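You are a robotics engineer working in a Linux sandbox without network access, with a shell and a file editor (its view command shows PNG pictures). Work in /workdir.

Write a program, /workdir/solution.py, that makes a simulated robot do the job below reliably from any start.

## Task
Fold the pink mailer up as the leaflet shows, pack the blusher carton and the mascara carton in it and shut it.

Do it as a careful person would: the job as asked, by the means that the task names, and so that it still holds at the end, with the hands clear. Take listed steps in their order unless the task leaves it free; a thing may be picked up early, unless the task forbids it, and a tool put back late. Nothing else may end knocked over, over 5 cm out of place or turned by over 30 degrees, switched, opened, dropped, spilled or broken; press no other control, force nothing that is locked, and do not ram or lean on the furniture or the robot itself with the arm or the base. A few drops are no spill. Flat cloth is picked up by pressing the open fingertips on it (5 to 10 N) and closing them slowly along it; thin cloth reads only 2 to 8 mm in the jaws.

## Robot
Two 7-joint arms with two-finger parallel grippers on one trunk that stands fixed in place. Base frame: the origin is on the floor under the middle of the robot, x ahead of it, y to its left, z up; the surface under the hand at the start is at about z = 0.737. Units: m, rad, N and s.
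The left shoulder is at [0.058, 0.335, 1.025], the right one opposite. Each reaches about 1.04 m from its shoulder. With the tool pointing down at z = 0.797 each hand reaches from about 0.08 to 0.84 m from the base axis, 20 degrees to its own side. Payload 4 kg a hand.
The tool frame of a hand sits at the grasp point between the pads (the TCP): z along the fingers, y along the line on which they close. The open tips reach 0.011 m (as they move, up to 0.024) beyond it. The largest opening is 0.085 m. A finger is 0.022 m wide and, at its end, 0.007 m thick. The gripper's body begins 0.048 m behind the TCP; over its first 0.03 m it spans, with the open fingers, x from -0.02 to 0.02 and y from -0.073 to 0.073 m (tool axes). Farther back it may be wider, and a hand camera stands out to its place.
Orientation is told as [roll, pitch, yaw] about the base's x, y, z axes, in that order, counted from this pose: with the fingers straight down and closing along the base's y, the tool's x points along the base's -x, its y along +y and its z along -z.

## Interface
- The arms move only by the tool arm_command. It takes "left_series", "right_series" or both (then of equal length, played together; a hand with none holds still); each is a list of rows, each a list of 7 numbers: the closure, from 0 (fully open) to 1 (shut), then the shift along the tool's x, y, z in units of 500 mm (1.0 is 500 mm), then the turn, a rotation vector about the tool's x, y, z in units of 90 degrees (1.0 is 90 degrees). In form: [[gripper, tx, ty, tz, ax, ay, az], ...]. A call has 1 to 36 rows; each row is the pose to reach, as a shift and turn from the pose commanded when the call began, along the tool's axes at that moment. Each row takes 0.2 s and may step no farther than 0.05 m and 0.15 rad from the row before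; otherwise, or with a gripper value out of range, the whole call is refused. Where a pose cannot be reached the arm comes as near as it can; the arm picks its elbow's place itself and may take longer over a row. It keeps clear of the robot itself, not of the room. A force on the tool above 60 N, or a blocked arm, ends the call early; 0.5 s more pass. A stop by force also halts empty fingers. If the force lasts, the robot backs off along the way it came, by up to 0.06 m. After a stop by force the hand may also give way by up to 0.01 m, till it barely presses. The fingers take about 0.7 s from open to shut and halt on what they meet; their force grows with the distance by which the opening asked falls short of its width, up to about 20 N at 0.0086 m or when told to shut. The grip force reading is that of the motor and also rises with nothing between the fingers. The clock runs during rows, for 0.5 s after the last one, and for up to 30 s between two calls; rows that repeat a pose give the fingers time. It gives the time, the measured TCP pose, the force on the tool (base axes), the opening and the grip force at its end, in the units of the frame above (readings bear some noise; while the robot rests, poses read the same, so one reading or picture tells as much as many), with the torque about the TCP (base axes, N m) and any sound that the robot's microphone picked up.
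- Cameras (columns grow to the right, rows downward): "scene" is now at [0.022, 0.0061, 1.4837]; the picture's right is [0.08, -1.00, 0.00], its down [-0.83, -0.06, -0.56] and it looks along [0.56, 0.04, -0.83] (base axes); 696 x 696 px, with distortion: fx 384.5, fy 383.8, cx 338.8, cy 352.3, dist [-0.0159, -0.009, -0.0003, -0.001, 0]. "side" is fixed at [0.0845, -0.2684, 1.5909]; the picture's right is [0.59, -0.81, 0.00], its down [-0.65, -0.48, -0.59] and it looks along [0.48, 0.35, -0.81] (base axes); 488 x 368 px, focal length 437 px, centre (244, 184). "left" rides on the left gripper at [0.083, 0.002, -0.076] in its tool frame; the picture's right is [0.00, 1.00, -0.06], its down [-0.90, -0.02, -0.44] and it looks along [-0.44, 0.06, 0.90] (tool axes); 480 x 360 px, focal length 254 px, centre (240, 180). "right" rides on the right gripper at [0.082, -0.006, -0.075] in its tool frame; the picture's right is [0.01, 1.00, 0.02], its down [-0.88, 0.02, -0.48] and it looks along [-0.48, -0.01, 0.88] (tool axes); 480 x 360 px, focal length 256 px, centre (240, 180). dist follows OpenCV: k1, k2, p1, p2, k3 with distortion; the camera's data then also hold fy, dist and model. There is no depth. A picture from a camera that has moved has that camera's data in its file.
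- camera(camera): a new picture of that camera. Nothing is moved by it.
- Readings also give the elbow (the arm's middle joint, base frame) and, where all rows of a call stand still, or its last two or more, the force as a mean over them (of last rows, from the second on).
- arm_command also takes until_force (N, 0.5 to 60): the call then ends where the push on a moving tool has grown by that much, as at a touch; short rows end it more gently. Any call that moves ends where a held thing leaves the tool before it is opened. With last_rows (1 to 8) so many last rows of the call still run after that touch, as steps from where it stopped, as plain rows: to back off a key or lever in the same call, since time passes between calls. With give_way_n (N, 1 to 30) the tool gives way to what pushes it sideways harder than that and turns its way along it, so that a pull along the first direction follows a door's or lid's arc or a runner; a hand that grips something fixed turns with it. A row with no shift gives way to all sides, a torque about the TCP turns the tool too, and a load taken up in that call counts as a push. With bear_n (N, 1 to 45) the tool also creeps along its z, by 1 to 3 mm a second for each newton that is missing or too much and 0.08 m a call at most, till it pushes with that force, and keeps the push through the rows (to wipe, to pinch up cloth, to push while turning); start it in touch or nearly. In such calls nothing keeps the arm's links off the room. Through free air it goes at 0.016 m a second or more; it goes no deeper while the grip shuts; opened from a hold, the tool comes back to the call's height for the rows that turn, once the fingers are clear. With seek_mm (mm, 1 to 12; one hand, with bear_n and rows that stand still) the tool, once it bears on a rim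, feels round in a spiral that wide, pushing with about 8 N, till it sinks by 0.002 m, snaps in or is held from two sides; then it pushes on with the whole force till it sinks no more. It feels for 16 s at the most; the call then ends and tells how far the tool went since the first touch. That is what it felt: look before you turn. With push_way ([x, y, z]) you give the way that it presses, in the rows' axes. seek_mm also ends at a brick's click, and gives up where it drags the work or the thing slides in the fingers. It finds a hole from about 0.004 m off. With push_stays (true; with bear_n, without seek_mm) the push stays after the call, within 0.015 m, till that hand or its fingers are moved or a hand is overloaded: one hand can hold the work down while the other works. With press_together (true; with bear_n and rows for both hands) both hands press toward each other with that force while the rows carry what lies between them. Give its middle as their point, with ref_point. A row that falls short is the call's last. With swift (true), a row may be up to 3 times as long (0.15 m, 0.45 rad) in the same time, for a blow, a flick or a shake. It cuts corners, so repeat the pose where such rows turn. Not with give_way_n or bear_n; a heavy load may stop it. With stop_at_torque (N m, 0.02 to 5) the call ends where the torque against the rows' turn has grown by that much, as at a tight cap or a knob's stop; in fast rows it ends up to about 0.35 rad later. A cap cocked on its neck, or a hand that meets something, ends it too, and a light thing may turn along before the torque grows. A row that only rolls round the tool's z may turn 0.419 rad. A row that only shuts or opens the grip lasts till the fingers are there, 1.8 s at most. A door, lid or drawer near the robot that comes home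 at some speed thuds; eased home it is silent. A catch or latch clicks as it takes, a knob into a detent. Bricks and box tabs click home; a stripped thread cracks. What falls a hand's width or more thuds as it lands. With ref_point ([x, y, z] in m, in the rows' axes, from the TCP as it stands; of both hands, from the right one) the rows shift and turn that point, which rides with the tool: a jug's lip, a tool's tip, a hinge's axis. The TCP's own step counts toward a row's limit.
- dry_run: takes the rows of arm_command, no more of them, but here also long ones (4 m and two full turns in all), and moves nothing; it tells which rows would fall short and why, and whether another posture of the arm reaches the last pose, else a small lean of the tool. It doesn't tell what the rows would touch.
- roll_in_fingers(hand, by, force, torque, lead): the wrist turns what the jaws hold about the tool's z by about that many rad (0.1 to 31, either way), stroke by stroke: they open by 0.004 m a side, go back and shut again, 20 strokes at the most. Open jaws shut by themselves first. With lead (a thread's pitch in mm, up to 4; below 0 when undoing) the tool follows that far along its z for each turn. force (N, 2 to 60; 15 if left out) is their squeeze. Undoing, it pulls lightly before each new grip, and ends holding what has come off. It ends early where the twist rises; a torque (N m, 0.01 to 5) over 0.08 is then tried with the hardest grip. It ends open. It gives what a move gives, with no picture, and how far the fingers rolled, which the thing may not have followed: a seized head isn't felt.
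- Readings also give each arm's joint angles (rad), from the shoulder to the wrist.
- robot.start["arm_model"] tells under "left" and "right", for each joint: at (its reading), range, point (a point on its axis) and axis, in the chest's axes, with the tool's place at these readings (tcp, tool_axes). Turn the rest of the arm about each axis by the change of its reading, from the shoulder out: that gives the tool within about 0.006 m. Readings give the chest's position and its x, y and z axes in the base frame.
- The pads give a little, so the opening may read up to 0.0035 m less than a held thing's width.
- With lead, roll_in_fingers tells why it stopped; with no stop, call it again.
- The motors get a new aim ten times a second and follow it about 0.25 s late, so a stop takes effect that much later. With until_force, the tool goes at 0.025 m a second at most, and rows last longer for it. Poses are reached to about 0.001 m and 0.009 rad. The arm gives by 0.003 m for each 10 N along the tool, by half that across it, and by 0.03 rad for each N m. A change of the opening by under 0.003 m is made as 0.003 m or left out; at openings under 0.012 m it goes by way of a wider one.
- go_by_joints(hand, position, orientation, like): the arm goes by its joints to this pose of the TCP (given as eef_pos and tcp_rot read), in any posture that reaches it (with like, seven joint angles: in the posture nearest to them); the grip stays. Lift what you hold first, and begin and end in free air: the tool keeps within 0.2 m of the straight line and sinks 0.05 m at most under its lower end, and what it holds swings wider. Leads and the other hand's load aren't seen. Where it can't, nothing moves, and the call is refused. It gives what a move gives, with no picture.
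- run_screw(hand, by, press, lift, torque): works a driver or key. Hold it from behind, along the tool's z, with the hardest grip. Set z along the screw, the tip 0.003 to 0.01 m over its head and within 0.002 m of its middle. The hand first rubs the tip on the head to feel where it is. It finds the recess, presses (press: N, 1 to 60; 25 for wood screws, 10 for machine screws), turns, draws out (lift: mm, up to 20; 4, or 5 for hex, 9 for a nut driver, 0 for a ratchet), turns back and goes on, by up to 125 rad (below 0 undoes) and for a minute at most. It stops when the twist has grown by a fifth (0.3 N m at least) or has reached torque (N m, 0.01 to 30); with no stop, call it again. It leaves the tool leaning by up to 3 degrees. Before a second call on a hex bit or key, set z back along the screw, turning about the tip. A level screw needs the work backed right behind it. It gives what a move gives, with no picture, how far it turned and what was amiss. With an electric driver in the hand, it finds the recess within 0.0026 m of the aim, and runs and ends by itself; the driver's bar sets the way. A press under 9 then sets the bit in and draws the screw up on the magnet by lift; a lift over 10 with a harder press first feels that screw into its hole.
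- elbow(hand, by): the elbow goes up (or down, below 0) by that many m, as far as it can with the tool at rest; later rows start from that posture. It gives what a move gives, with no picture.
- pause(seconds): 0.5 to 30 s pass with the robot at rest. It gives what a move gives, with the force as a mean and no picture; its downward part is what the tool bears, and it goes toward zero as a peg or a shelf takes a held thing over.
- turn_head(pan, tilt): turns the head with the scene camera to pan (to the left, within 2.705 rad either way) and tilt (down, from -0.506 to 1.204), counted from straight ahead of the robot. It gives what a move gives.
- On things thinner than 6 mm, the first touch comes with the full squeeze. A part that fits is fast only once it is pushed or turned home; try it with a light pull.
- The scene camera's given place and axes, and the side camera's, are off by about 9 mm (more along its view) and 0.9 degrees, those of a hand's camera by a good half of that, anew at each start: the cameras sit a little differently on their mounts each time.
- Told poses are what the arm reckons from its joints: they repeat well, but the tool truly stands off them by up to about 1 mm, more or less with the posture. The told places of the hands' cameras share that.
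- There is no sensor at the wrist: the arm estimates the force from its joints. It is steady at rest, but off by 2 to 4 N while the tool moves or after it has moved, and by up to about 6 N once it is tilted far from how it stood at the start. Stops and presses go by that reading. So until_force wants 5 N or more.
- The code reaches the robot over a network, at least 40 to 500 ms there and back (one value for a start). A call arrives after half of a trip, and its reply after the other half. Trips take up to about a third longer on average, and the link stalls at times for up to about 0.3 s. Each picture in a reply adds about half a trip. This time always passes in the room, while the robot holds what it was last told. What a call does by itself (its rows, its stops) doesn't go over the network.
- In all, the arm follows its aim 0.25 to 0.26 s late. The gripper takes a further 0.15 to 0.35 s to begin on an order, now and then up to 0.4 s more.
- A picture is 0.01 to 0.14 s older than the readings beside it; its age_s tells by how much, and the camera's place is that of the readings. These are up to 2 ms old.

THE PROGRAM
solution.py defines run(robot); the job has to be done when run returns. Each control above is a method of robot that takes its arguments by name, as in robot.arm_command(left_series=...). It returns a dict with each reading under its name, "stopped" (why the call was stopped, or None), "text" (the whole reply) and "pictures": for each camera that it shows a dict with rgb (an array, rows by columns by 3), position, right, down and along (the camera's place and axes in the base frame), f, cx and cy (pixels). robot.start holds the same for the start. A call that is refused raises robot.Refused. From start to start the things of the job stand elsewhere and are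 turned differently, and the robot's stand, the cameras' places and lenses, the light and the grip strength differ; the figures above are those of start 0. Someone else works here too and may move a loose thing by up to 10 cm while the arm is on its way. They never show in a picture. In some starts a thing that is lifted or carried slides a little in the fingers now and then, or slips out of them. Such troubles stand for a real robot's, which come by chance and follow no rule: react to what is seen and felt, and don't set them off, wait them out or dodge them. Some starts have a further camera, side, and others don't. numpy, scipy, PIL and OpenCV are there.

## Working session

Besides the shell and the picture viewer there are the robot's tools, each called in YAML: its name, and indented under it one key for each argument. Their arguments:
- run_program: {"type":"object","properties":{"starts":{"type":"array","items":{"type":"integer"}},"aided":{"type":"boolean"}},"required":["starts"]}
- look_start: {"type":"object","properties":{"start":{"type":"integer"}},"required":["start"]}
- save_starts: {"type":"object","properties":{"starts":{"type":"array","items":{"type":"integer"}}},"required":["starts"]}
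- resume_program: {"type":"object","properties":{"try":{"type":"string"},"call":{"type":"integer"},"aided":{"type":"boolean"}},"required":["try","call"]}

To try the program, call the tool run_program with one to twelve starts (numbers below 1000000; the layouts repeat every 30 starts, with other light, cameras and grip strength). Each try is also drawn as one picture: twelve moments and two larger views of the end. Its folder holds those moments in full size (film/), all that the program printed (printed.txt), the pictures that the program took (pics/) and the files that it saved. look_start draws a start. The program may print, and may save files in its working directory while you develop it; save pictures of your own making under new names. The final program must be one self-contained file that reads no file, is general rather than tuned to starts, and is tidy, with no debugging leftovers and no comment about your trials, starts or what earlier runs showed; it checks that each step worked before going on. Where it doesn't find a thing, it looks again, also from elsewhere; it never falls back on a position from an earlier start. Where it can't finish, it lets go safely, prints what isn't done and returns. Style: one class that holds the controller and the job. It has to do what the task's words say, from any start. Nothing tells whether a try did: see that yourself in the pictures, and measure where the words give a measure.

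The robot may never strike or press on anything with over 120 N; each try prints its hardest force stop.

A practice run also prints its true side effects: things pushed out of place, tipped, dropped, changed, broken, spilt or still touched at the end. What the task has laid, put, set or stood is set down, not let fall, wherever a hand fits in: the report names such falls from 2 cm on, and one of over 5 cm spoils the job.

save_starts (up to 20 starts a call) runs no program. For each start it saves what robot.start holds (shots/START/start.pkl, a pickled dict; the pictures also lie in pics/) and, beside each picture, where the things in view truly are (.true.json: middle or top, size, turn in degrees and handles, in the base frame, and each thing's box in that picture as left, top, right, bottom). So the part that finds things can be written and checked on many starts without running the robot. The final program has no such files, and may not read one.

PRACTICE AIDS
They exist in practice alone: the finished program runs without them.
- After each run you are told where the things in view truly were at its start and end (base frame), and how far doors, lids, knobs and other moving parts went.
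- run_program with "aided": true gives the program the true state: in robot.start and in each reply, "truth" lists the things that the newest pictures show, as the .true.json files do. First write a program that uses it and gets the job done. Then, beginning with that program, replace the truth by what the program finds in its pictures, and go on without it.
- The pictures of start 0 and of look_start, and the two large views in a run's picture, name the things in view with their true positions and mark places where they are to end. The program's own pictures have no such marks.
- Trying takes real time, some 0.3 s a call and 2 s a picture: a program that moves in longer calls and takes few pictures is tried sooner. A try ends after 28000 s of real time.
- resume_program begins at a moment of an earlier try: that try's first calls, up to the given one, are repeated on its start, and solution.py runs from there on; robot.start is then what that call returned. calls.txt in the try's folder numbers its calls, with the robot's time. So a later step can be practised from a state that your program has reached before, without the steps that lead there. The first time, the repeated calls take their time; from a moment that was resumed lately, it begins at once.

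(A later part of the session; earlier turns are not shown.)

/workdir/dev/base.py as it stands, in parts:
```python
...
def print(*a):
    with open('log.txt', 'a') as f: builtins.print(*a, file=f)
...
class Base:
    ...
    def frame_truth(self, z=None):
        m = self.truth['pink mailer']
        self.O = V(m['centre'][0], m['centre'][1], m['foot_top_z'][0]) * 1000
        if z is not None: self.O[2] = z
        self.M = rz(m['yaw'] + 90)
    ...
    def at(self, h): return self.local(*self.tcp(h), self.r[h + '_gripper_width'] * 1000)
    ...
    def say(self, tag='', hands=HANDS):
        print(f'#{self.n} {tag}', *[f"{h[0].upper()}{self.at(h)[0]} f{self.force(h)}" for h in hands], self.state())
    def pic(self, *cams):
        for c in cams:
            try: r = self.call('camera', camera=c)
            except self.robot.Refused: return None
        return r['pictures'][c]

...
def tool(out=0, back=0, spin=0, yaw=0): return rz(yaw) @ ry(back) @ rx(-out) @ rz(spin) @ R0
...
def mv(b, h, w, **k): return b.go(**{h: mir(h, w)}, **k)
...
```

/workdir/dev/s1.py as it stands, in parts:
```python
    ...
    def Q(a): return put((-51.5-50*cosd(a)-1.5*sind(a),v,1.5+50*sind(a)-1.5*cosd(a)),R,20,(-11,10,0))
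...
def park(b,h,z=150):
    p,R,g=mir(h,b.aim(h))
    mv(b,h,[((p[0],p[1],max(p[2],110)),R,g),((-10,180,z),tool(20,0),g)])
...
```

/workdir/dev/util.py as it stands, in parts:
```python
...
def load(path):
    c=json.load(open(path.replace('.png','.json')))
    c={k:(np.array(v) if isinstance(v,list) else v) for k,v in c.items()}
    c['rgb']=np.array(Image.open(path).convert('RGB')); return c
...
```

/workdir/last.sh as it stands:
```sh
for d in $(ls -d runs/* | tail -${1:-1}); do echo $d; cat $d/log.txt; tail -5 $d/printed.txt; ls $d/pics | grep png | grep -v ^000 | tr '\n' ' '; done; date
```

```bash
cd /workdir && sh last.sh
```

```text
runs/030_start18
#4 hold L[-24.3  98.3  56.2] f[-1.7 -1.  10.6] F=90 B=90 LID=-33 T=51 lW=97 rW=97 lBE=90 lO=90 lT=91 lI=89 rT=94 rI=85 | box [0. 0. 1.] y0 t0
0.0308
#5 hold L[-24.1  98.3  55.9] f[-3.   2.3 19.7] lT=92 lI=87 | box [0. 0. 1.] y0 t0
0.0312
#6 hold L[-24.   98.4  55.1] f[-4.3  5.2 30.4] lT=94 | box [ 0. -1.  1.] y0 t0
0.0319
#7 behind R[151.3   7.6 187.9] f[ 0.9 -0.2  2.2]  | box [ 0. -1.  1.] y0 t0
#8 (75, 60) R[ 85.8   7.5 191.4] f[2.3 1.  1.3] LID=-13 T=55 | box [ 0. -1.  1.] y0 t0
#9 (95, 68) R[ 39.9   7.5 177.4] f[1.6 0.4 0.8] LID=6 T=66 rBE=89 | box [ 0. -1.  1.] y0 t0
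#10 (115, 80) R[  4.3   7.3 147. ] f[0.5 0.3 4.3] LID=27 T=77 | box [ 0. -1.  1.] y0 t0
#11 (130, 98) R[ -8.3   7.1 115.4] f[-1.  -0.1  5.3] LID=42 T=94 | box [ 0. -1.  1.] y0 t0
#12 (140, 112) R[-8.8  6.9 95.8] f[-3.8 -0.7  5.8] LID=53 T=108 | box [ 0. -1.  1.] y1 t0
#13 (147, 118) R[-8.3  6.9 87. ] f[-1.8 -0.2  3.6] LID=60 T=115 | box [ 1. -1.  1.] y1 t0
#14 (152, 117) R[-9.6  6.8 81.2] f[-3.6 -0.4  4. ] LID=65 | box [ 1. -1.  1.] y1 t0
#15 (156, 116) R[-11.    6.7  76.9] f[-2.7 -1.9  3.8] LID=68 T=113 | box [ 1. -1.  1.] y1 t0
#16 rear R[-27.1   7.2  81.4] f[4.1 0.1 3.2] LID=71 T=104 | box [ 0.1 -2.   1. ] y0 t0
#17 rear R[-63.4   6.8  74.4] f[2.5 0.4 2. ] LID=84 T=95 rO=90 | box [ 0.1 -2.   1. ] y0 t0
#19 68 R[-62.9   7.3  68.4] f[1.3 1.1 2.7] LID=88 T=91 lI=85 | box [-1.2  5.   1. ] y0 t0
#20 64 R[-62.9   7.1  64.9] f[0.7 0.8 1.9] LID=91 T=88 | box [-1.2  5.   1. ] y0 t0
#21 60 R[-61.8   7.3  62.9] f[ 1.8 -1.3  7.5]  | box [-1.2  5.   1. ] y0 t0
#22 56 R[-60.3   7.6  61.5] f[ 3.4 -3.  10.5]  | box [-2.2  5.9  1. ] y0 t0
#23 off R[-63.3   6.9  79.9] f[1.8 1.1 1.9]  | box [-2.2  4.9  1. ] y0 t0
#24 off R[-63.4   7.2 150.2] f[0.8 1.5 1.2]  | box [-2.2  4.9  1. ] y0 t0
#26 end L[-24.6 119.5  90.7] f[-0.1 -0.3 -1.9] R[-63.4   7.3 150.1] f[0.7 1.5 1.4]  | box [-2.2  4.9  1. ] y0 t0
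183_scene.png 208_scene.png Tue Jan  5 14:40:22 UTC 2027
```

```bash
cd /workdir && tail -1 runs/030_start18/calls.txt && cp dev/s1.py dev/s1_v1.py && cat > dev/e11.py <<'E'
def main(b):
    b.pic('scene'); b.frame_truth(749); h='right'
    park(b,'left')
    R=tool(0,0)
    mv(b,h,[((75,20,120),R,85),((75,20,25),R,85)])
    mv(b,h,((0,20,25),tool(0,0,0,40),85),step=6,turn=3); mv(b,h,((10,20,150),tool(0,0,0,40),85)); b.pic('scene'); b.say('end')
E
cat dev/base.py dev/s1.py dev/e11.py > solution.py
```

```text
172 381.8 s pause
```

resume_program:
  try: "030_start18"
  call: 172
  aided: true

```text
start 18: the program ran to its end; ended at 393 s after 6 calls; force stops 0; side effects: none; picture: runs/031_start18/film.png
truly, at the start (base frame, m): pink mailer middle [0.404, -0.059, 0.75], turned -92.0 degrees; blusher carton middle [0.593, -0.36, 0.757], turned -52.0 degrees; pink mailer inside top [0.408, -0.059, 0.752], turned -92.0 degrees; mascara carton middle [0.501, 0.312, 0.758], turned 134.0 degrees; pink mailer right back ear middle [0.483, -0.169, 0.75], turned to 0.0 degrees (shut 90.0, open 0.0); pink mailer right lid wing middle [0.565, -0.164, 0.75], turned to 0.0 degrees (shut 90.0, open 0.0); pink mailer right wall top middle [0.4, -0.214, 0.75], turned to -0.0 degrees (shut 90.0, open 0.0); pink mailer left inner wall middle [0.409, 0.129, 0.75], turned to -0.0 degrees (shut 90.0, open 0.0); pink mailer right outer wall middle [0.401, -0.179, 0.75], turned to -0.0 degrees (shut 90.0, open 0.0); pink mailer right inner wall middle [0.399, -0.248, 0.75], turned to -0.0 degrees (shut 90.0, open 0.0); pink mailer left wall top middle [0.408, 0.096, 0.75], turned to -0.0 degrees (shut 90.0, open 0.0); pink mailer left back ear middle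 [0.488, 0.046, 0.75], turned to 0.0 degrees (shut 90.0, open 0.0); pink mailer left lid wing middle [0.571, 0.036, 0.75], turned to 0.0 degrees (shut 90.0, open 0.0); pink mailer back wall middle [0.487, -0.062, 0.75], turned to -0.0 degrees (shut 90.0, open 0.0); pink mailer left outer wall middle [0.407, 0.061, 0.75], turned to -0.0 degrees (shut 90.0, open 0.0); pink mailer lid middle [0.568, -0.064, 0.75], turned to -0.0 degrees (shut 90.0, open 0.0)
truly, at the end (base frame, m): pink mailer middle [0.343, -0.04, 0.75], turned -120.0 degrees; blusher carton middle [0.593, -0.36, 0.757], turned -52.0 degrees; pink mailer inside top [0.347, -0.042, 0.752], turned -120.0 degrees; mascara carton middle [0.501, 0.312, 0.758], turned 134.0 degrees; pink mailer lid middle [0.343, -0.04, 0.812], turned to 90.9 degrees (shut 90.0, open 0.0); pink mailer back wall middle [0.387, -0.065, 0.782], turned to 91.2 degrees (shut 90.0, open 0.0); pink mailer left wall top middle [0.385, 0.034, 0.813], turned to 94.2 degrees (shut 90.0, open 0.0); pink mailer right wall top middle [0.301, -0.113, 0.813], turned to 94.0 degrees (shut 90.0, open 0.0); pink mailer right lid wing middle [0.307, -0.104, 0.789], turned to 97.0 degrees (shut 90.0, open 0.0); pink mailer right back ear middle [0.325, -0.127, 0.78], turned to 89.5 degrees (shut 90.0, open 0.0); pink mailer left outer wall middle [0.387, 0.037, 0.782], turned to 89.6 degrees (shut 90.0, open 0.0); pink mailer left lid wing middle [0.381, 0.024, 0.789], turned to 97.1 degrees (shut 90.0, open 0.0); pink mailer left inner wall middle [0.384, 0.031, 0.782], turned to 85.1 degrees (shut 90.0, open 0.0); pink mailer right inner wall middle [0.303, -0.11, 0.782], turned to 85.4 degrees (shut 90.0, open 0.0); pink mailer right outer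 wall middle [0.299, -0.116, 0.782], turned to 89.6 degrees (shut 90.0, open 0.0); pink mailer tuck flap middle [0.301, -0.015, 0.782], turned to 88.7 degrees (shut 90.0, open 0.0)
truly, parts that move: pink mailer right back ear turns from 90 (shut) to 0 (open) degrees: 0 at the start, 0 to 89.5 on the way, 89.5 at the end; pink mailer right lid wing turns from 90 (shut) to 0 (open) degrees: 0 at the start, 0 to 97.2 on the way, 97 at the end; pink mailer right wall top turns from 90 (shut) to 0 (open) degrees: -0 at the start, -0 to 94 on the way, 94 at the end; pink mailer left inner wall turns from 90 (shut) to 0 (open) degrees: -0 at the start, -0 to 88.6 on the way, 85.1 at the end; pink mailer right outer wall turns from 90 (shut) to 0 (open) degrees: -0 at the start, -0 to 89.6 on the way, 89.6 at the end; pink mailer right inner wall turns from 90 (shut) to 0 (open) degrees: -0 at the start, -0 to 85.4 on the way, 85.4 at the end; pink mailer left wall top turns from 90 (shut) to 0 (open) degrees: -0 at the start, -0 to 94.2 on the way, 94.2 at the end; pink mailer left back ear turns from 90 (shut) to 0 (open) degrees: 0 at the start, 0 to 90.2 on the way, 89.5 at the end
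```

```bash
cd /workdir && sh last.sh
```

```text
runs/031_start18
#6 end L[-10.2 179.9 150.1] f[-0.4 -1.6 -0.1] R[ 10.2 -20.  150.4] f[ 0.1 -0.7 -2.2] B=91 LID=91 lW=97 rW=97 lBE=90 rBE=90 lO=90 lT=94 lI=85 rO=90 rT=94 rI=85 | box [-58.  27.   1.] y-28 t0
211_scene.png 216_scene.png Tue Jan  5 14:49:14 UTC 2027
```

```bash
cd /workdir && python3 dev/mont.py v/a.png 4 0.75 $(for n in $(seq 0 19); do echo shots/$n/pics/000_scene.png@40,140,660,560; done); cat dev/mont.py
```

```text
import sys,glob
from PIL import Image, ImageDraw
# usage: mont.py out cols scale files...
out,cols,scale=sys.argv[1],int(sys.argv[2]),float(sys.argv[3]); fs=sys.argv[4:]
ims=[]
for f in fs:
    crop=None
    if '@' in f:
        f,c=f.split('@'); crop=tuple(map(int,c.split(',')))
    im=Image.open(f).convert('RGB')
    if crop: im=im.crop(crop)
    im=im.point(lambda v:int(255*(v/255)**0.7))
    im=im.resize((int(im.width*scale),int(im.height*scale)),Image.LANCZOS)
    ImageDraw.Draw(im).text((3,3),f.split('/')[-1],fill=(255,255,0))
    ims.append(im)
w=max(i.width for i in ims);h=max(i.height for i in ims)
W=Image.new('RGB',(w*cols,h*((len(ims)+cols-1)//cols)))
for i,im in enumerate(ims): W.paste(im,(i%cols*w,i//cols*h))
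W.save(out)
```

View /workdir/v/a.png

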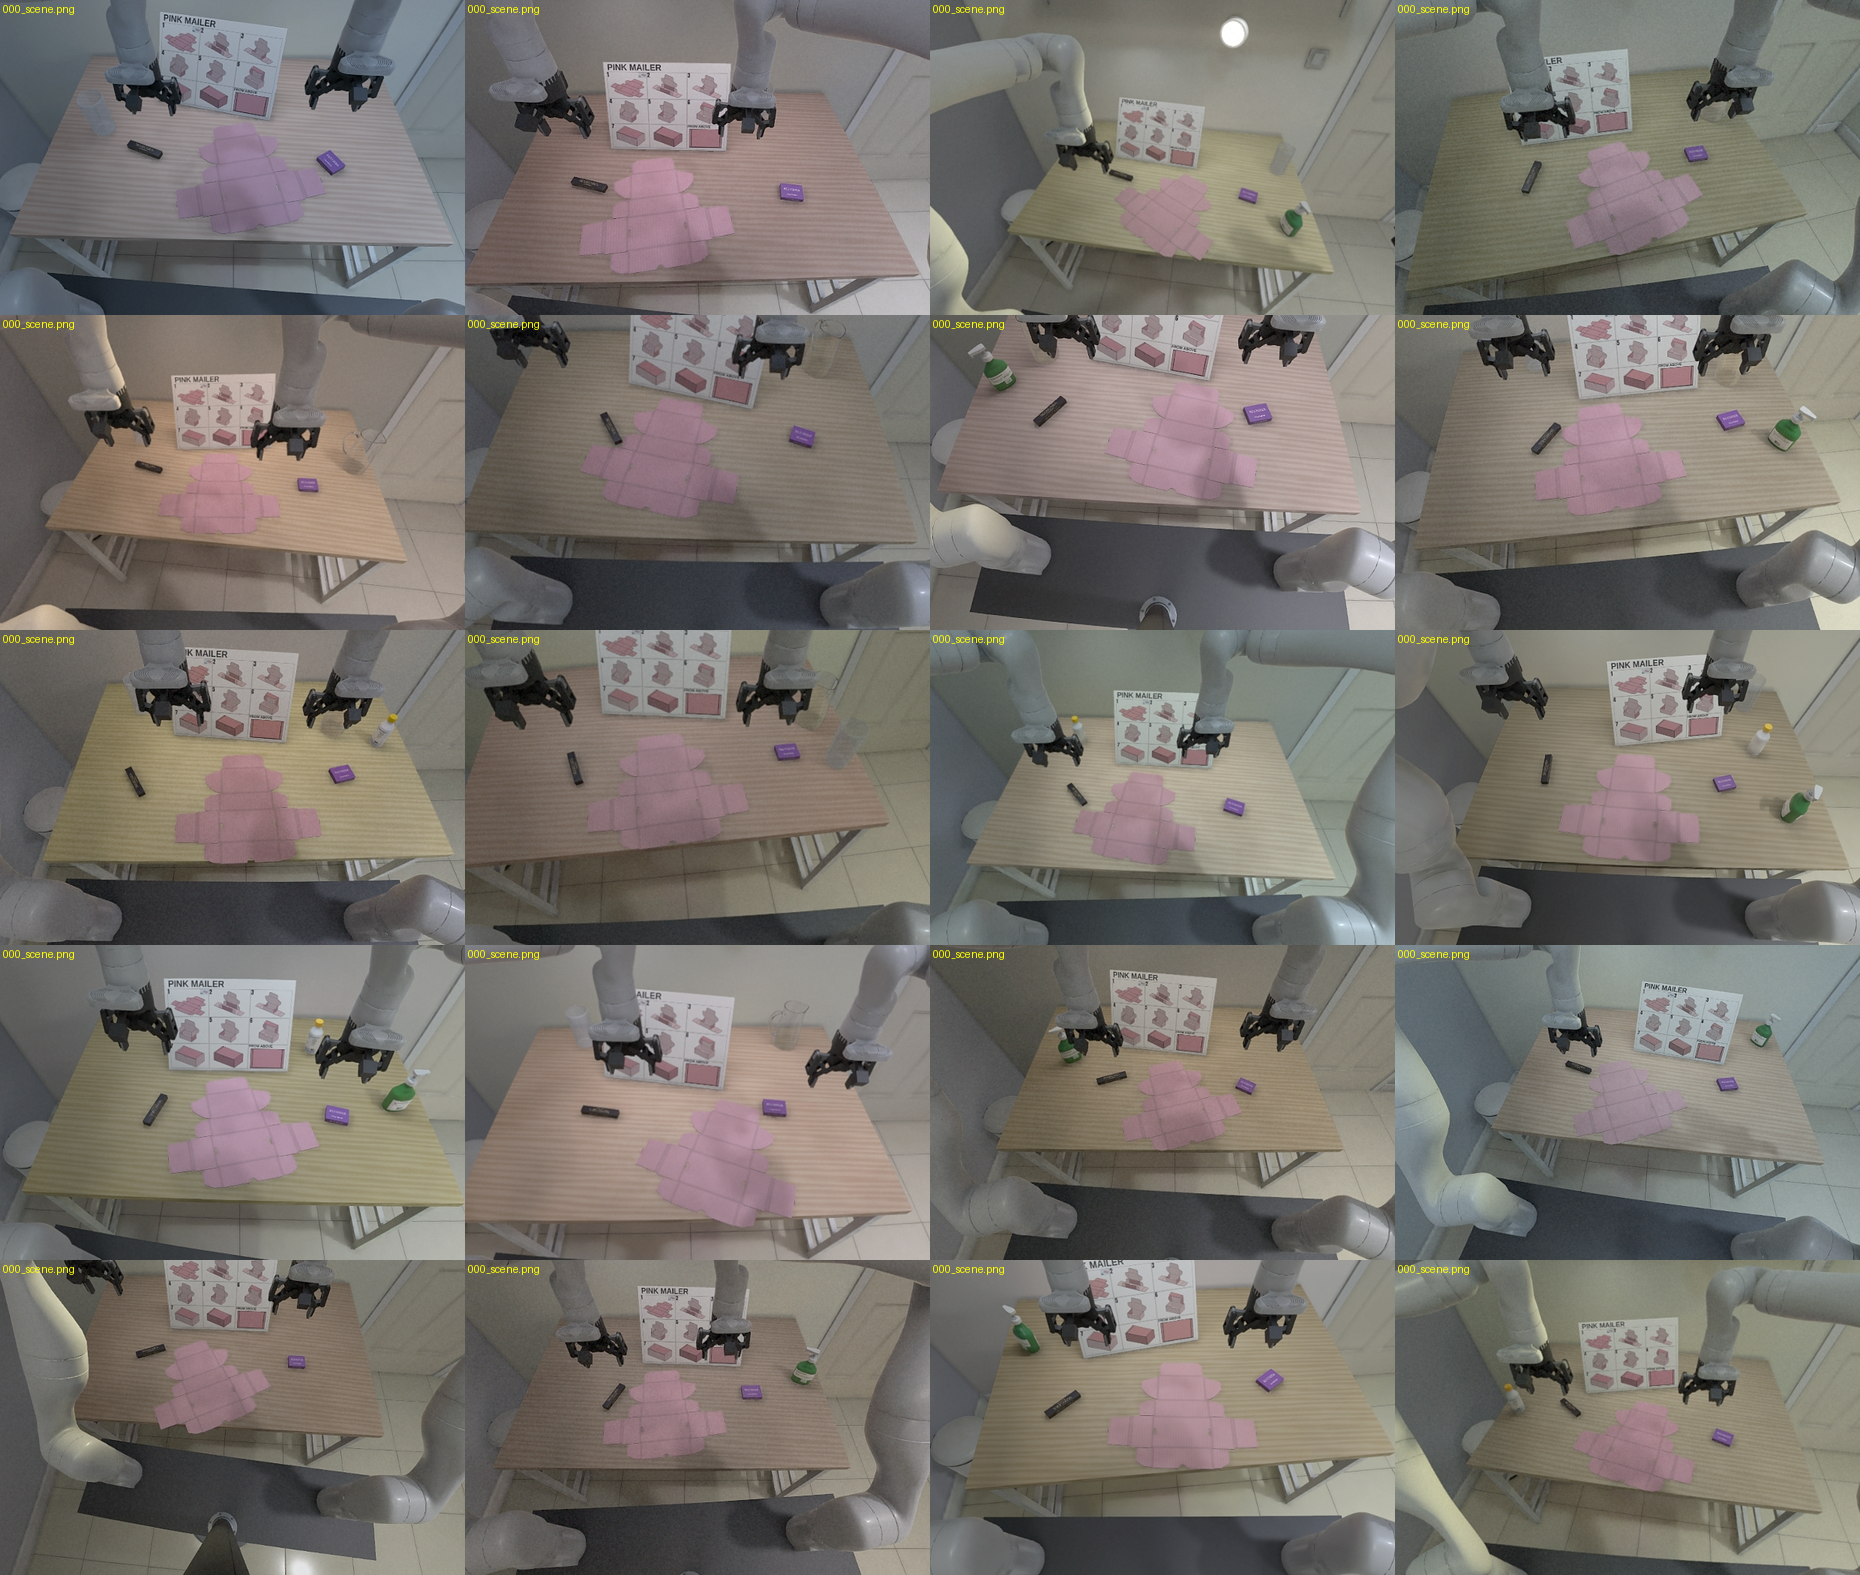

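```bash
cd /workdir && cat > dev/layouts.py <<'E'
import json,glob,numpy as np
def truth(n):
    T={}
    for f in glob.glob(f'/workdir/shots/{n}/pics/*.true.json'):
        d=json.load(open(f))
        for t in (d if isinstance(d,list) else d.get('things',[])): T[t['name']]=t
    return T
if __name__=='__main__':
  for n in range(20):
    T=truth(n); m=T['pink mailer']; c=np.array(m['centre'])*1000; a=np.radians(m['yaw']+90); R=np.array([[np.cos(a),np.sin(a)],[-np.sin(a),np.cos(a)]])
    print(n,c[:2],round(m['yaw']+90),m['size'][:2],*[f"{k[:5]}{(np.array(t['centre'][:2])*1000-c[:2]).round().astype(int).tolist()}"+(f"{(np.array(t['size'])*1000).astype(int).tolist()}" if n<8 or 'cart' not in k else '') for k,t in T.items() if 'mailer' not in k])
E
python3 dev/layouts.py; python3 - <<'E'
import pickle,numpy as np
s=pickle.load(open('/workdir/shots/0/start.pkl','rb'))
print([k for k in s]); print(s['arm_model']['left']); print({k:v for k,v in s['pictures']['scene'].items() if k!='rgb'})
for n in range(20):
    s=pickle.load(open(f'/workdir/shots/{n}/start.pkl','rb')); print(n,np.round(s['left_eef_pos'],2),np.round(s['right_eef_pos'],2),np.round(s['left_joint angles'],1),np.round(s['right_joint angles'],1),round(s['pictures']['scene']['f']))
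E
```

```text
0 [434. -45.] 15 [0.176, 0.103] blush[119, -250][71, 55, 18] masca[128, 349][120, 24, 18] ribbe[210, 508][77, 75, 150]
1 [374. 126.] 14 [0.176, 0.103] blush[161, -407][70, 54, 16] masca[132, 249][120, 24, 18]
2 [543.  98.] -31 [0.176, 0.103] blush[161, -368][75, 58, 17] masca[208, 218][120, 24, 18] soap [16, -506][78, 50, 165]
3 [ 385. -130.] 17 [0.176, 0.103] blush[182, -248][71, 55, 17] masca[150, 334][120, 24, 18]
4 [515.  35.] 0 [0.176, 0.103] blush[96, -344][73, 56, 16] masca[183, 300][120, 24, 18]
5 [404. 111.] -12 [0.176, 0.103] blush[126, -421][68, 53, 17] masca[147, 157][120, 24, 18]
6 [369. -38.] -11 [0.176, 0.103] blush[160, -236][75, 58, 18] masca[130, 418][120, 24, 18]
7 [413.   0.] 5 [0.176, 0.103] blush[163, -409][75, 58, 17] masca[143, 193][120, 24, 18]
8 [331. -46.] 3 [0.176, 0.103] blush[186, -327] masca[152, 374]
9 [461.  49.] 6 [0.176, 0.103] blush[175, -368] masca[148, 280] ribbe[137, -516][77, 75, 150]
10 [396.  54.] -11 [0.176, 0.103] blush[83, -383] masca[159, 232]
11 [321.  32.] -3 [0.176, 0.103] blush[154, -323] masca[194, 308]
12 [462.  17.] 20 [0.176, 0.103] blush[150, -280] masca[89, 291]
13 [393. -61.] -18 [0.176, 0.103] blush[243, -196] masca[198, 364]
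14 [435. -13.] 19 [0.176, 0.103] blush[151, -248] masca[156, 293]
15 [478.  52.] 25 [0.176, 0.103] blush[186, -389] masca[189, 258]
16 [380.  98.] 31 [0.176, 0.103] blush[200, -306] masca[174, 288]
17 [433.  64.] 3 [0.176, 0.103] blush[137, -342] masca[146, 198]
18 [404. -59.] -2 [0.176, 0.103] blush[189, -301] masca[97, 371]
19 [492.  48.] -15 [0.176, 0.103] blush[95, -340] masca[214, 279]
['stopped', 'text', 't', 'left_eef_pos', 'left_tcp_rot', 'left_force', 'left_torque', 'left_gripper_width', 'left_gripper_force', 'left_joint angles', 'left_elbow', 'right_eef_pos', 'right_tcp_rot', 'right_force', 'right_torque', 'right_gripper_width', 'right_gripper_force', 'right_joint angles', 'right_elbow', 'chest position', 'chest axes', 'head pan, tilt', 'pictures', 'arm_model']
{'at': [-0.34348, 0.58678, -1.00863, 1.50238, 0.50353, 1.33081, 2.43247], 'range': [[-3.05433, 3.05433], [-2.19911, 2.19911], [-3.05433, 3.05433], [0.03491, 2.53073], [-3.05433, 3.05433], [-2.04204, 2.04204], [-3.05433, 3.05433]], 'point': [[0.06, 0.33, -0.1284], [0.0582, 0.3351, 0.0], [0.1657, 0.3803, 0.1752], [0.2723, 0.4148, 0.3534], [0.4228, 0.2782, 0.3068], [0.5008, 0.211, 0.2817], [0.5007, 0.2109, 0.1142]], 'axis': [[0.0, 0.0, -1.0], [-0.3368, 0.9416, 0.0], [0.5213, 0.1865, 0.8328], [0.4838, 0.7393, -0.4684], [0.7369, -0.6329, -0.2376], [0.6516, 0.7586, 0.0003], [0.0003, 0.0001, -1.0]], 'slides': [False, False, False, False, False, False, False], 'tcp': [0.5007, 0.2109, -0.0278], 'tool_axes': [[-1.0, 0.0006, -0.0003], [0.0006, 1.0, 0.0001], [0.0003, 0.0001, -1.0]]}
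{'position': array([0.022 , 0.0061, 1.4837]), 'right': array([ 0.0771, -0.997 ,  0.    ]), 'down': array([-0.8259, -0.0638, -0.5602]), 'along': array([ 0.5586,  0.0432, -0.8283]), 'f': 384.5, 'cx': 338.8, 'cy': 352.3, 'fy': 383.8, 'dist': array([-0.0159, -0.009 , -0.0003, -0.001 ,  0.    ]), 'model': 'radial', 'age_s': 0.042}
0 [0.5  0.21 1.  ] [ 0.5  -0.21  1.04] [-0.3  0.6 -1.   1.5  0.5  1.3  2.4] [-0.3  0.5 -0.9  1.4  0.4  1.4  2.5] 384
1 [0.44 0.31 1.06] [ 0.54 -0.08  1.  ] [-0.8  0.4 -1.1  1.6  0.3  1.4  2.7] [ 0.2  0.6 -0.5  1.2  0.3  1.4  2.5] 353
2 [0.46 0.28 1.07] [ 0.34 -0.54  1.06] [-0.3  0.3 -0.5  1.5  0.1  1.4  2.9] [-0.4  0.1  0.3  1.7 -0.   1.3 -2.4] 305
3 [0.45 0.1  1.04] [ 0.45 -0.3   1.05] [ 0.2  0.4 -0.5  1.4  0.2  1.4  2.4] [-0.8  0.6 -1.5  1.6  0.6  1.5  2.4] 350
4 [0.48 0.26 1.09] [ 0.44 -0.12  1.08] [-0.5  0.5 -1.1  1.4  0.4  1.5  2.6] [ 0.1  0.4 -0.6  1.4  0.2  1.5  2.5] 318
5 [0.52 0.35 1.03] [ 0.52 -0.14  1.  ] [-0.7  0.7 -1.3  1.4  0.7  1.5  2.6] [-0.   0.6 -0.7  1.3  0.4  1.3  2.5] 401
6 [0.49 0.23 1.01] [ 0.5  -0.21  1.  ] [-0.3  0.5 -0.9  1.5  0.4  1.3  2.6] [-0.4  0.6 -1.1  1.5  0.6  1.4  2.4] 373
7 [0.52 0.17 1.04] [ 0.48 -0.26  1.05] [-0.1  0.5 -0.7  1.3  0.3  1.4  2.5] [-0.6  0.6 -1.3  1.5  0.6  1.5  2.4] 384
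8 [0.44 0.12 1.06] [ 0.49 -0.24  1.01] [ 0.1  0.4 -0.6  1.4  0.2  1.4  2.5] [-0.5  0.6 -1.2  1.5  0.6  1.4  2.4] 345
9 [0.47 0.27 1.07] [ 0.51 -0.19  1.01] [-0.2  0.3 -0.5  1.5  0.1  1.4  2.8] [-0.2  0.6 -0.9  1.4  0.4  1.4  2.5] 415
10 [0.48 0.25 1.01] [ 0.52 -0.16  0.99] [-0.4  0.5 -0.9  1.6  0.4  1.3  2.6] [-0.1  0.6 -0.7  1.4  0.4  1.3  2.5] 304
11 [0.46 0.29 1.06] [ 0.52 -0.17  1.03] [ 1.   0.4  1.3  1.6 -0.4  1.4 -2.8] [-0.1  0.5 -0.8  1.3  0.4  1.4  2.5] 328
12 [0.48 0.25 1.07] [ 0.51 -0.18  1.02] [-0.2  0.3 -0.5  1.4  0.2  1.4  2.8] [-0.1  0.5 -0.8  1.4  0.4  1.4  2.5] 387
13 [0.52 0.15 1.01] [ 0.53 -0.33  0.98] [-0.1  0.6 -0.7  1.3  0.4  1.4  2.5] [-0.6  0.7 -1.2  1.5  0.7  1.4  2.6] 388
14 [0.49 0.24 1.  ] [ 0.5  -0.22  1.04] [-0.4  0.5 -0.9  1.6  0.4  1.3  2.6] [-0.4  0.6 -1.1  1.4  0.5  1.5  2.5] 302
15 [0.5  0.22 1.02] [ 0.32 -0.56  1.06] [-0.3  0.5 -0.8  1.5  0.4  1.3  2.6] [-0.6  0.1  0.2  1.7 -0.   1.3 -2.4] 303
16 [0.56 0.45 1.02] [ 0.53 -0.11  1.02] [ 0.3  0.6  1.   1.3 -0.5  1.5 -2.5] [ 0.1  0.6 -0.6  1.2  0.3  1.4  2.5] 295
17 [0.5  0.21 1.  ] [ 0.53 -0.12  0.98] [-0.2  0.5 -0.7  1.5  0.3  1.3  2.6] [ 0.1  0.6 -0.5  1.3  0.3  1.3  2.5] 312
18 [0.51 0.18 1.01] [ 0.5  -0.21  1.02] [-0.1  0.5 -0.7  1.4  0.3  1.3  2.5] [-0.4  0.6 -1.1  1.4  0.5  1.4  2.4] 370
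19 [0.47 0.27 1.06] [ 0.52 -0.15  1.  ] [ 2.4 -0.8  1.4  1.5  0.8  1.7  2.2] [-0.   0.6 -0.7  1.4  0.4  1.3  2.5] 324
```

```bash
cd /workdir && cat > dev/kin.py <<'E'
import numpy as np, pickle
from scipy.spatial.transform import Rotation as Rot
S=pickle.load(open('/workdir/shots/0/start.pkl','rb'))
def rod(a,t):
    K=np.array([[0,-a[2],a[1]],[a[2],0,-a[0]],[-a[1],a[0],0]]); return np.eye(3)+np.sin(t)*K+(1-np.cos(t))*K@K
class Arm:
    def __init__(s,h,start=S):
        m=start['arm_model'][h]; s.at=np.array(m['at']); s.lim=np.array(m['range']); s.P=np.array(m['point'])+[0,0,1.025]; s.A=np.array(m['axis']); s.A/=np.linalg.norm(s.A,axis=1)[:,None]
        s.tcp=np.array(m['tcp'])+[0,0,1.025]; s.R=Rot.from_matrix(np.array(m['tool_axes']).T).as_matrix()
    def fk(s,q):
        R=np.eye(3); t=np.zeros(3); P=[];A=[]
        for i in range(7):
            P.append(R@s.P[i]+t); A.append(R@s.A[i]); Q=rod(s.A[i],q[i]-s.at[i]); t=t+R@(s.P[i]-Q@s.P[i]); R=R@Q
        p=R@s.tcp+t; P=np.array(P);A=np.array(A)
        return p,R@s.R,P,np.vstack([np.cross(A,p-P).T,A.T])
    def ik(s,q,p,R,it=30,avoid=0.0):
        q=q.copy()
        for k in range(it):
            p0,R0,P,J=s.fk(q); e=np.r_[p-p0,0.3*Rot.from_matrix(R@R0.T).as_rotvec()]; J=J*np.r_[1,1,1,.3,.3,.3][:,None]
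            if np.linalg.norm(e)<1e-4 and k>0: break
            free=np.ones(7)
            for _ in range(3):
                Jf=J*free; dq=Jf.T@np.linalg.solve(Jf@Jf.T+1e-5*np.eye(6),e)
                bad=((q+dq<s.lim[:,0])&(q<=s.lim[:,0]+1e-6))|((q+dq>s.lim[:,1])&(q>=s.lim[:,1]-1e-6))
                if not bad.any(): break
                free[bad]=0
            dq*=min(1,0.1/max(abs(dq).max(),1e-9))
            q=np.clip(q+dq,*s.lim.T)
        return q,np.linalg.norm(e)
E
python3 - <<'E'
import sys; sys.path.insert(0,'/workdir/dev')
from kin import *
np.set_printoptions(precision=1,suppress=True,linewidth=200)
import glob
last={}
for d,hi in (('021',53),('027',99),('028',99),('030',99)):
    L=pickle.load(open(glob.glob(f'/workdir/runs/{d}*')[0]+'/log.pkl','rb'))
    for n,r in enumerate(L[:hi]):
        if 'left_eef_pos' not in r: continue
        for h in ('left','right'):
            q=np.array(r[h+'_joint angles'])
            if h not in last or abs(q-last[h]).max()>0.55: last[h]=q; print(d,n,h[0],q,np.round(np.array(r[h+'_elbow'])*100))
E
```

```text
021 0 l [-0.1  0.5 -0.7  1.4  0.3  1.3  2.5] [ 27.  36. 139.]
021 0 r [-0.4  0.6 -1.1  1.4  0.5  1.4  2.4] [ 27. -42. 138.]
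021 1 l [ 0.6  0.6 -0.5  1.9  0.8  0.7  1.6] [ 26.  19. 137.]
021 1 r [ 0.1  0.9 -0.4  1.4  0.3  1.   0.7] [ 37. -31. 130.]
021 6 r [-0.7  0.7 -1.1  2.   0.1  0.7  1.1] [ 26. -50. 135.]
021 22 l [ 0.8  0.7 -0.2  1.9  0.3  0.6  0.3] [ 24.  13. 135.]
021 22 r [-0.4  0.9 -0.9  2.2  1.1  0.2  1.8] [ 36. -47. 128.]
021 25 l [ 0.5  0.7 -0.3  2.3  0.4 -0.2  0.5] [ 31.  21. 134.]
021 30 l [-0.1  0.6 -1.   2.2  0.5  0.3  0.5] [ 28.  37. 138.]
021 32 l [-0.7  1.5 -1.3  2.3  1.3  0.5  1.9] [ 37.  61. 108.]
021 40 r [-1.   0.9 -1.5  2.3  0.8  0.7  2.2] [ 22. -62. 128.]
021 42 l [ 0.1  1.1 -1.1  1.8  1.2  1.1  1.6] [ 43.  30. 122.]
027 0 r [-0.5  0.9 -1.   2.1  1.1  0.8  1.7] [ 34. -49. 129.]
027 4 r [ 0.1  0.7 -0.8  2.3  1.5  0.8  0.9] [ 33. -32. 135.]
027 8 r [-0.2  0.9 -1.1  2.   0.9  0.9  1.7] [ 38. -40. 129.]
027 20 r [-0.9  0.9 -1.6  2.2  0.8  0.8  2. ] [ 25. -59. 130.]
027 25 r [-0.3  0.9 -1.1  2.   1.   0.9  1.6] [ 36. -42. 131.]
027 50 l [-0.5  1.  -1.6  2.   1.   1.   1.8] [ 37.  50. 125.]
027 56 l [ 0.1  1.1 -1.2  1.7  1.1  1.2  1.6] [ 42.  30. 124.]
028 3 r [-1.   0.9 -1.6  2.1  0.7  0.9  2.2] [ 21. -61. 130.]
028 4 l [-0.6  1.  -1.6  1.9  0.9  1.1  1.9] [ 35.  53. 126.]
028 6 l [ 0.1  1.2 -1.1  0.6  0.3  1.8  0.9] [ 45.  31. 119.]
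028 15 r [-0.3  1.  -0.9  1.   0.1  1.6  0.9] [ 39. -45. 125.]
028 18 l [-0.5  1.4 -1.5  1.7  0.9  0.9  2.3] [ 41.  56. 109.]
028 27 r [ 0.1  0.4 -0.2  2.4  0.4 -0.4  0.9] [ 21. -31. 142.]
028 29 r [-0.5  0.5 -1.1  2.   0.4  0.5  0.8] [ 23. -45. 139.]
030 3 l [-0.4  1.  -1.3  2.1  1.1  0.5  1.7] [ 38.  47. 126.]
030 7 r [-0.   0.8 -0.9  1.3  0.5  1.2  0.7] [ 35. -35. 133.]
030 11 r [-0.   0.6 -0.9  1.9  0.5  0.8  0.5] [ 29. -34. 137.]
```

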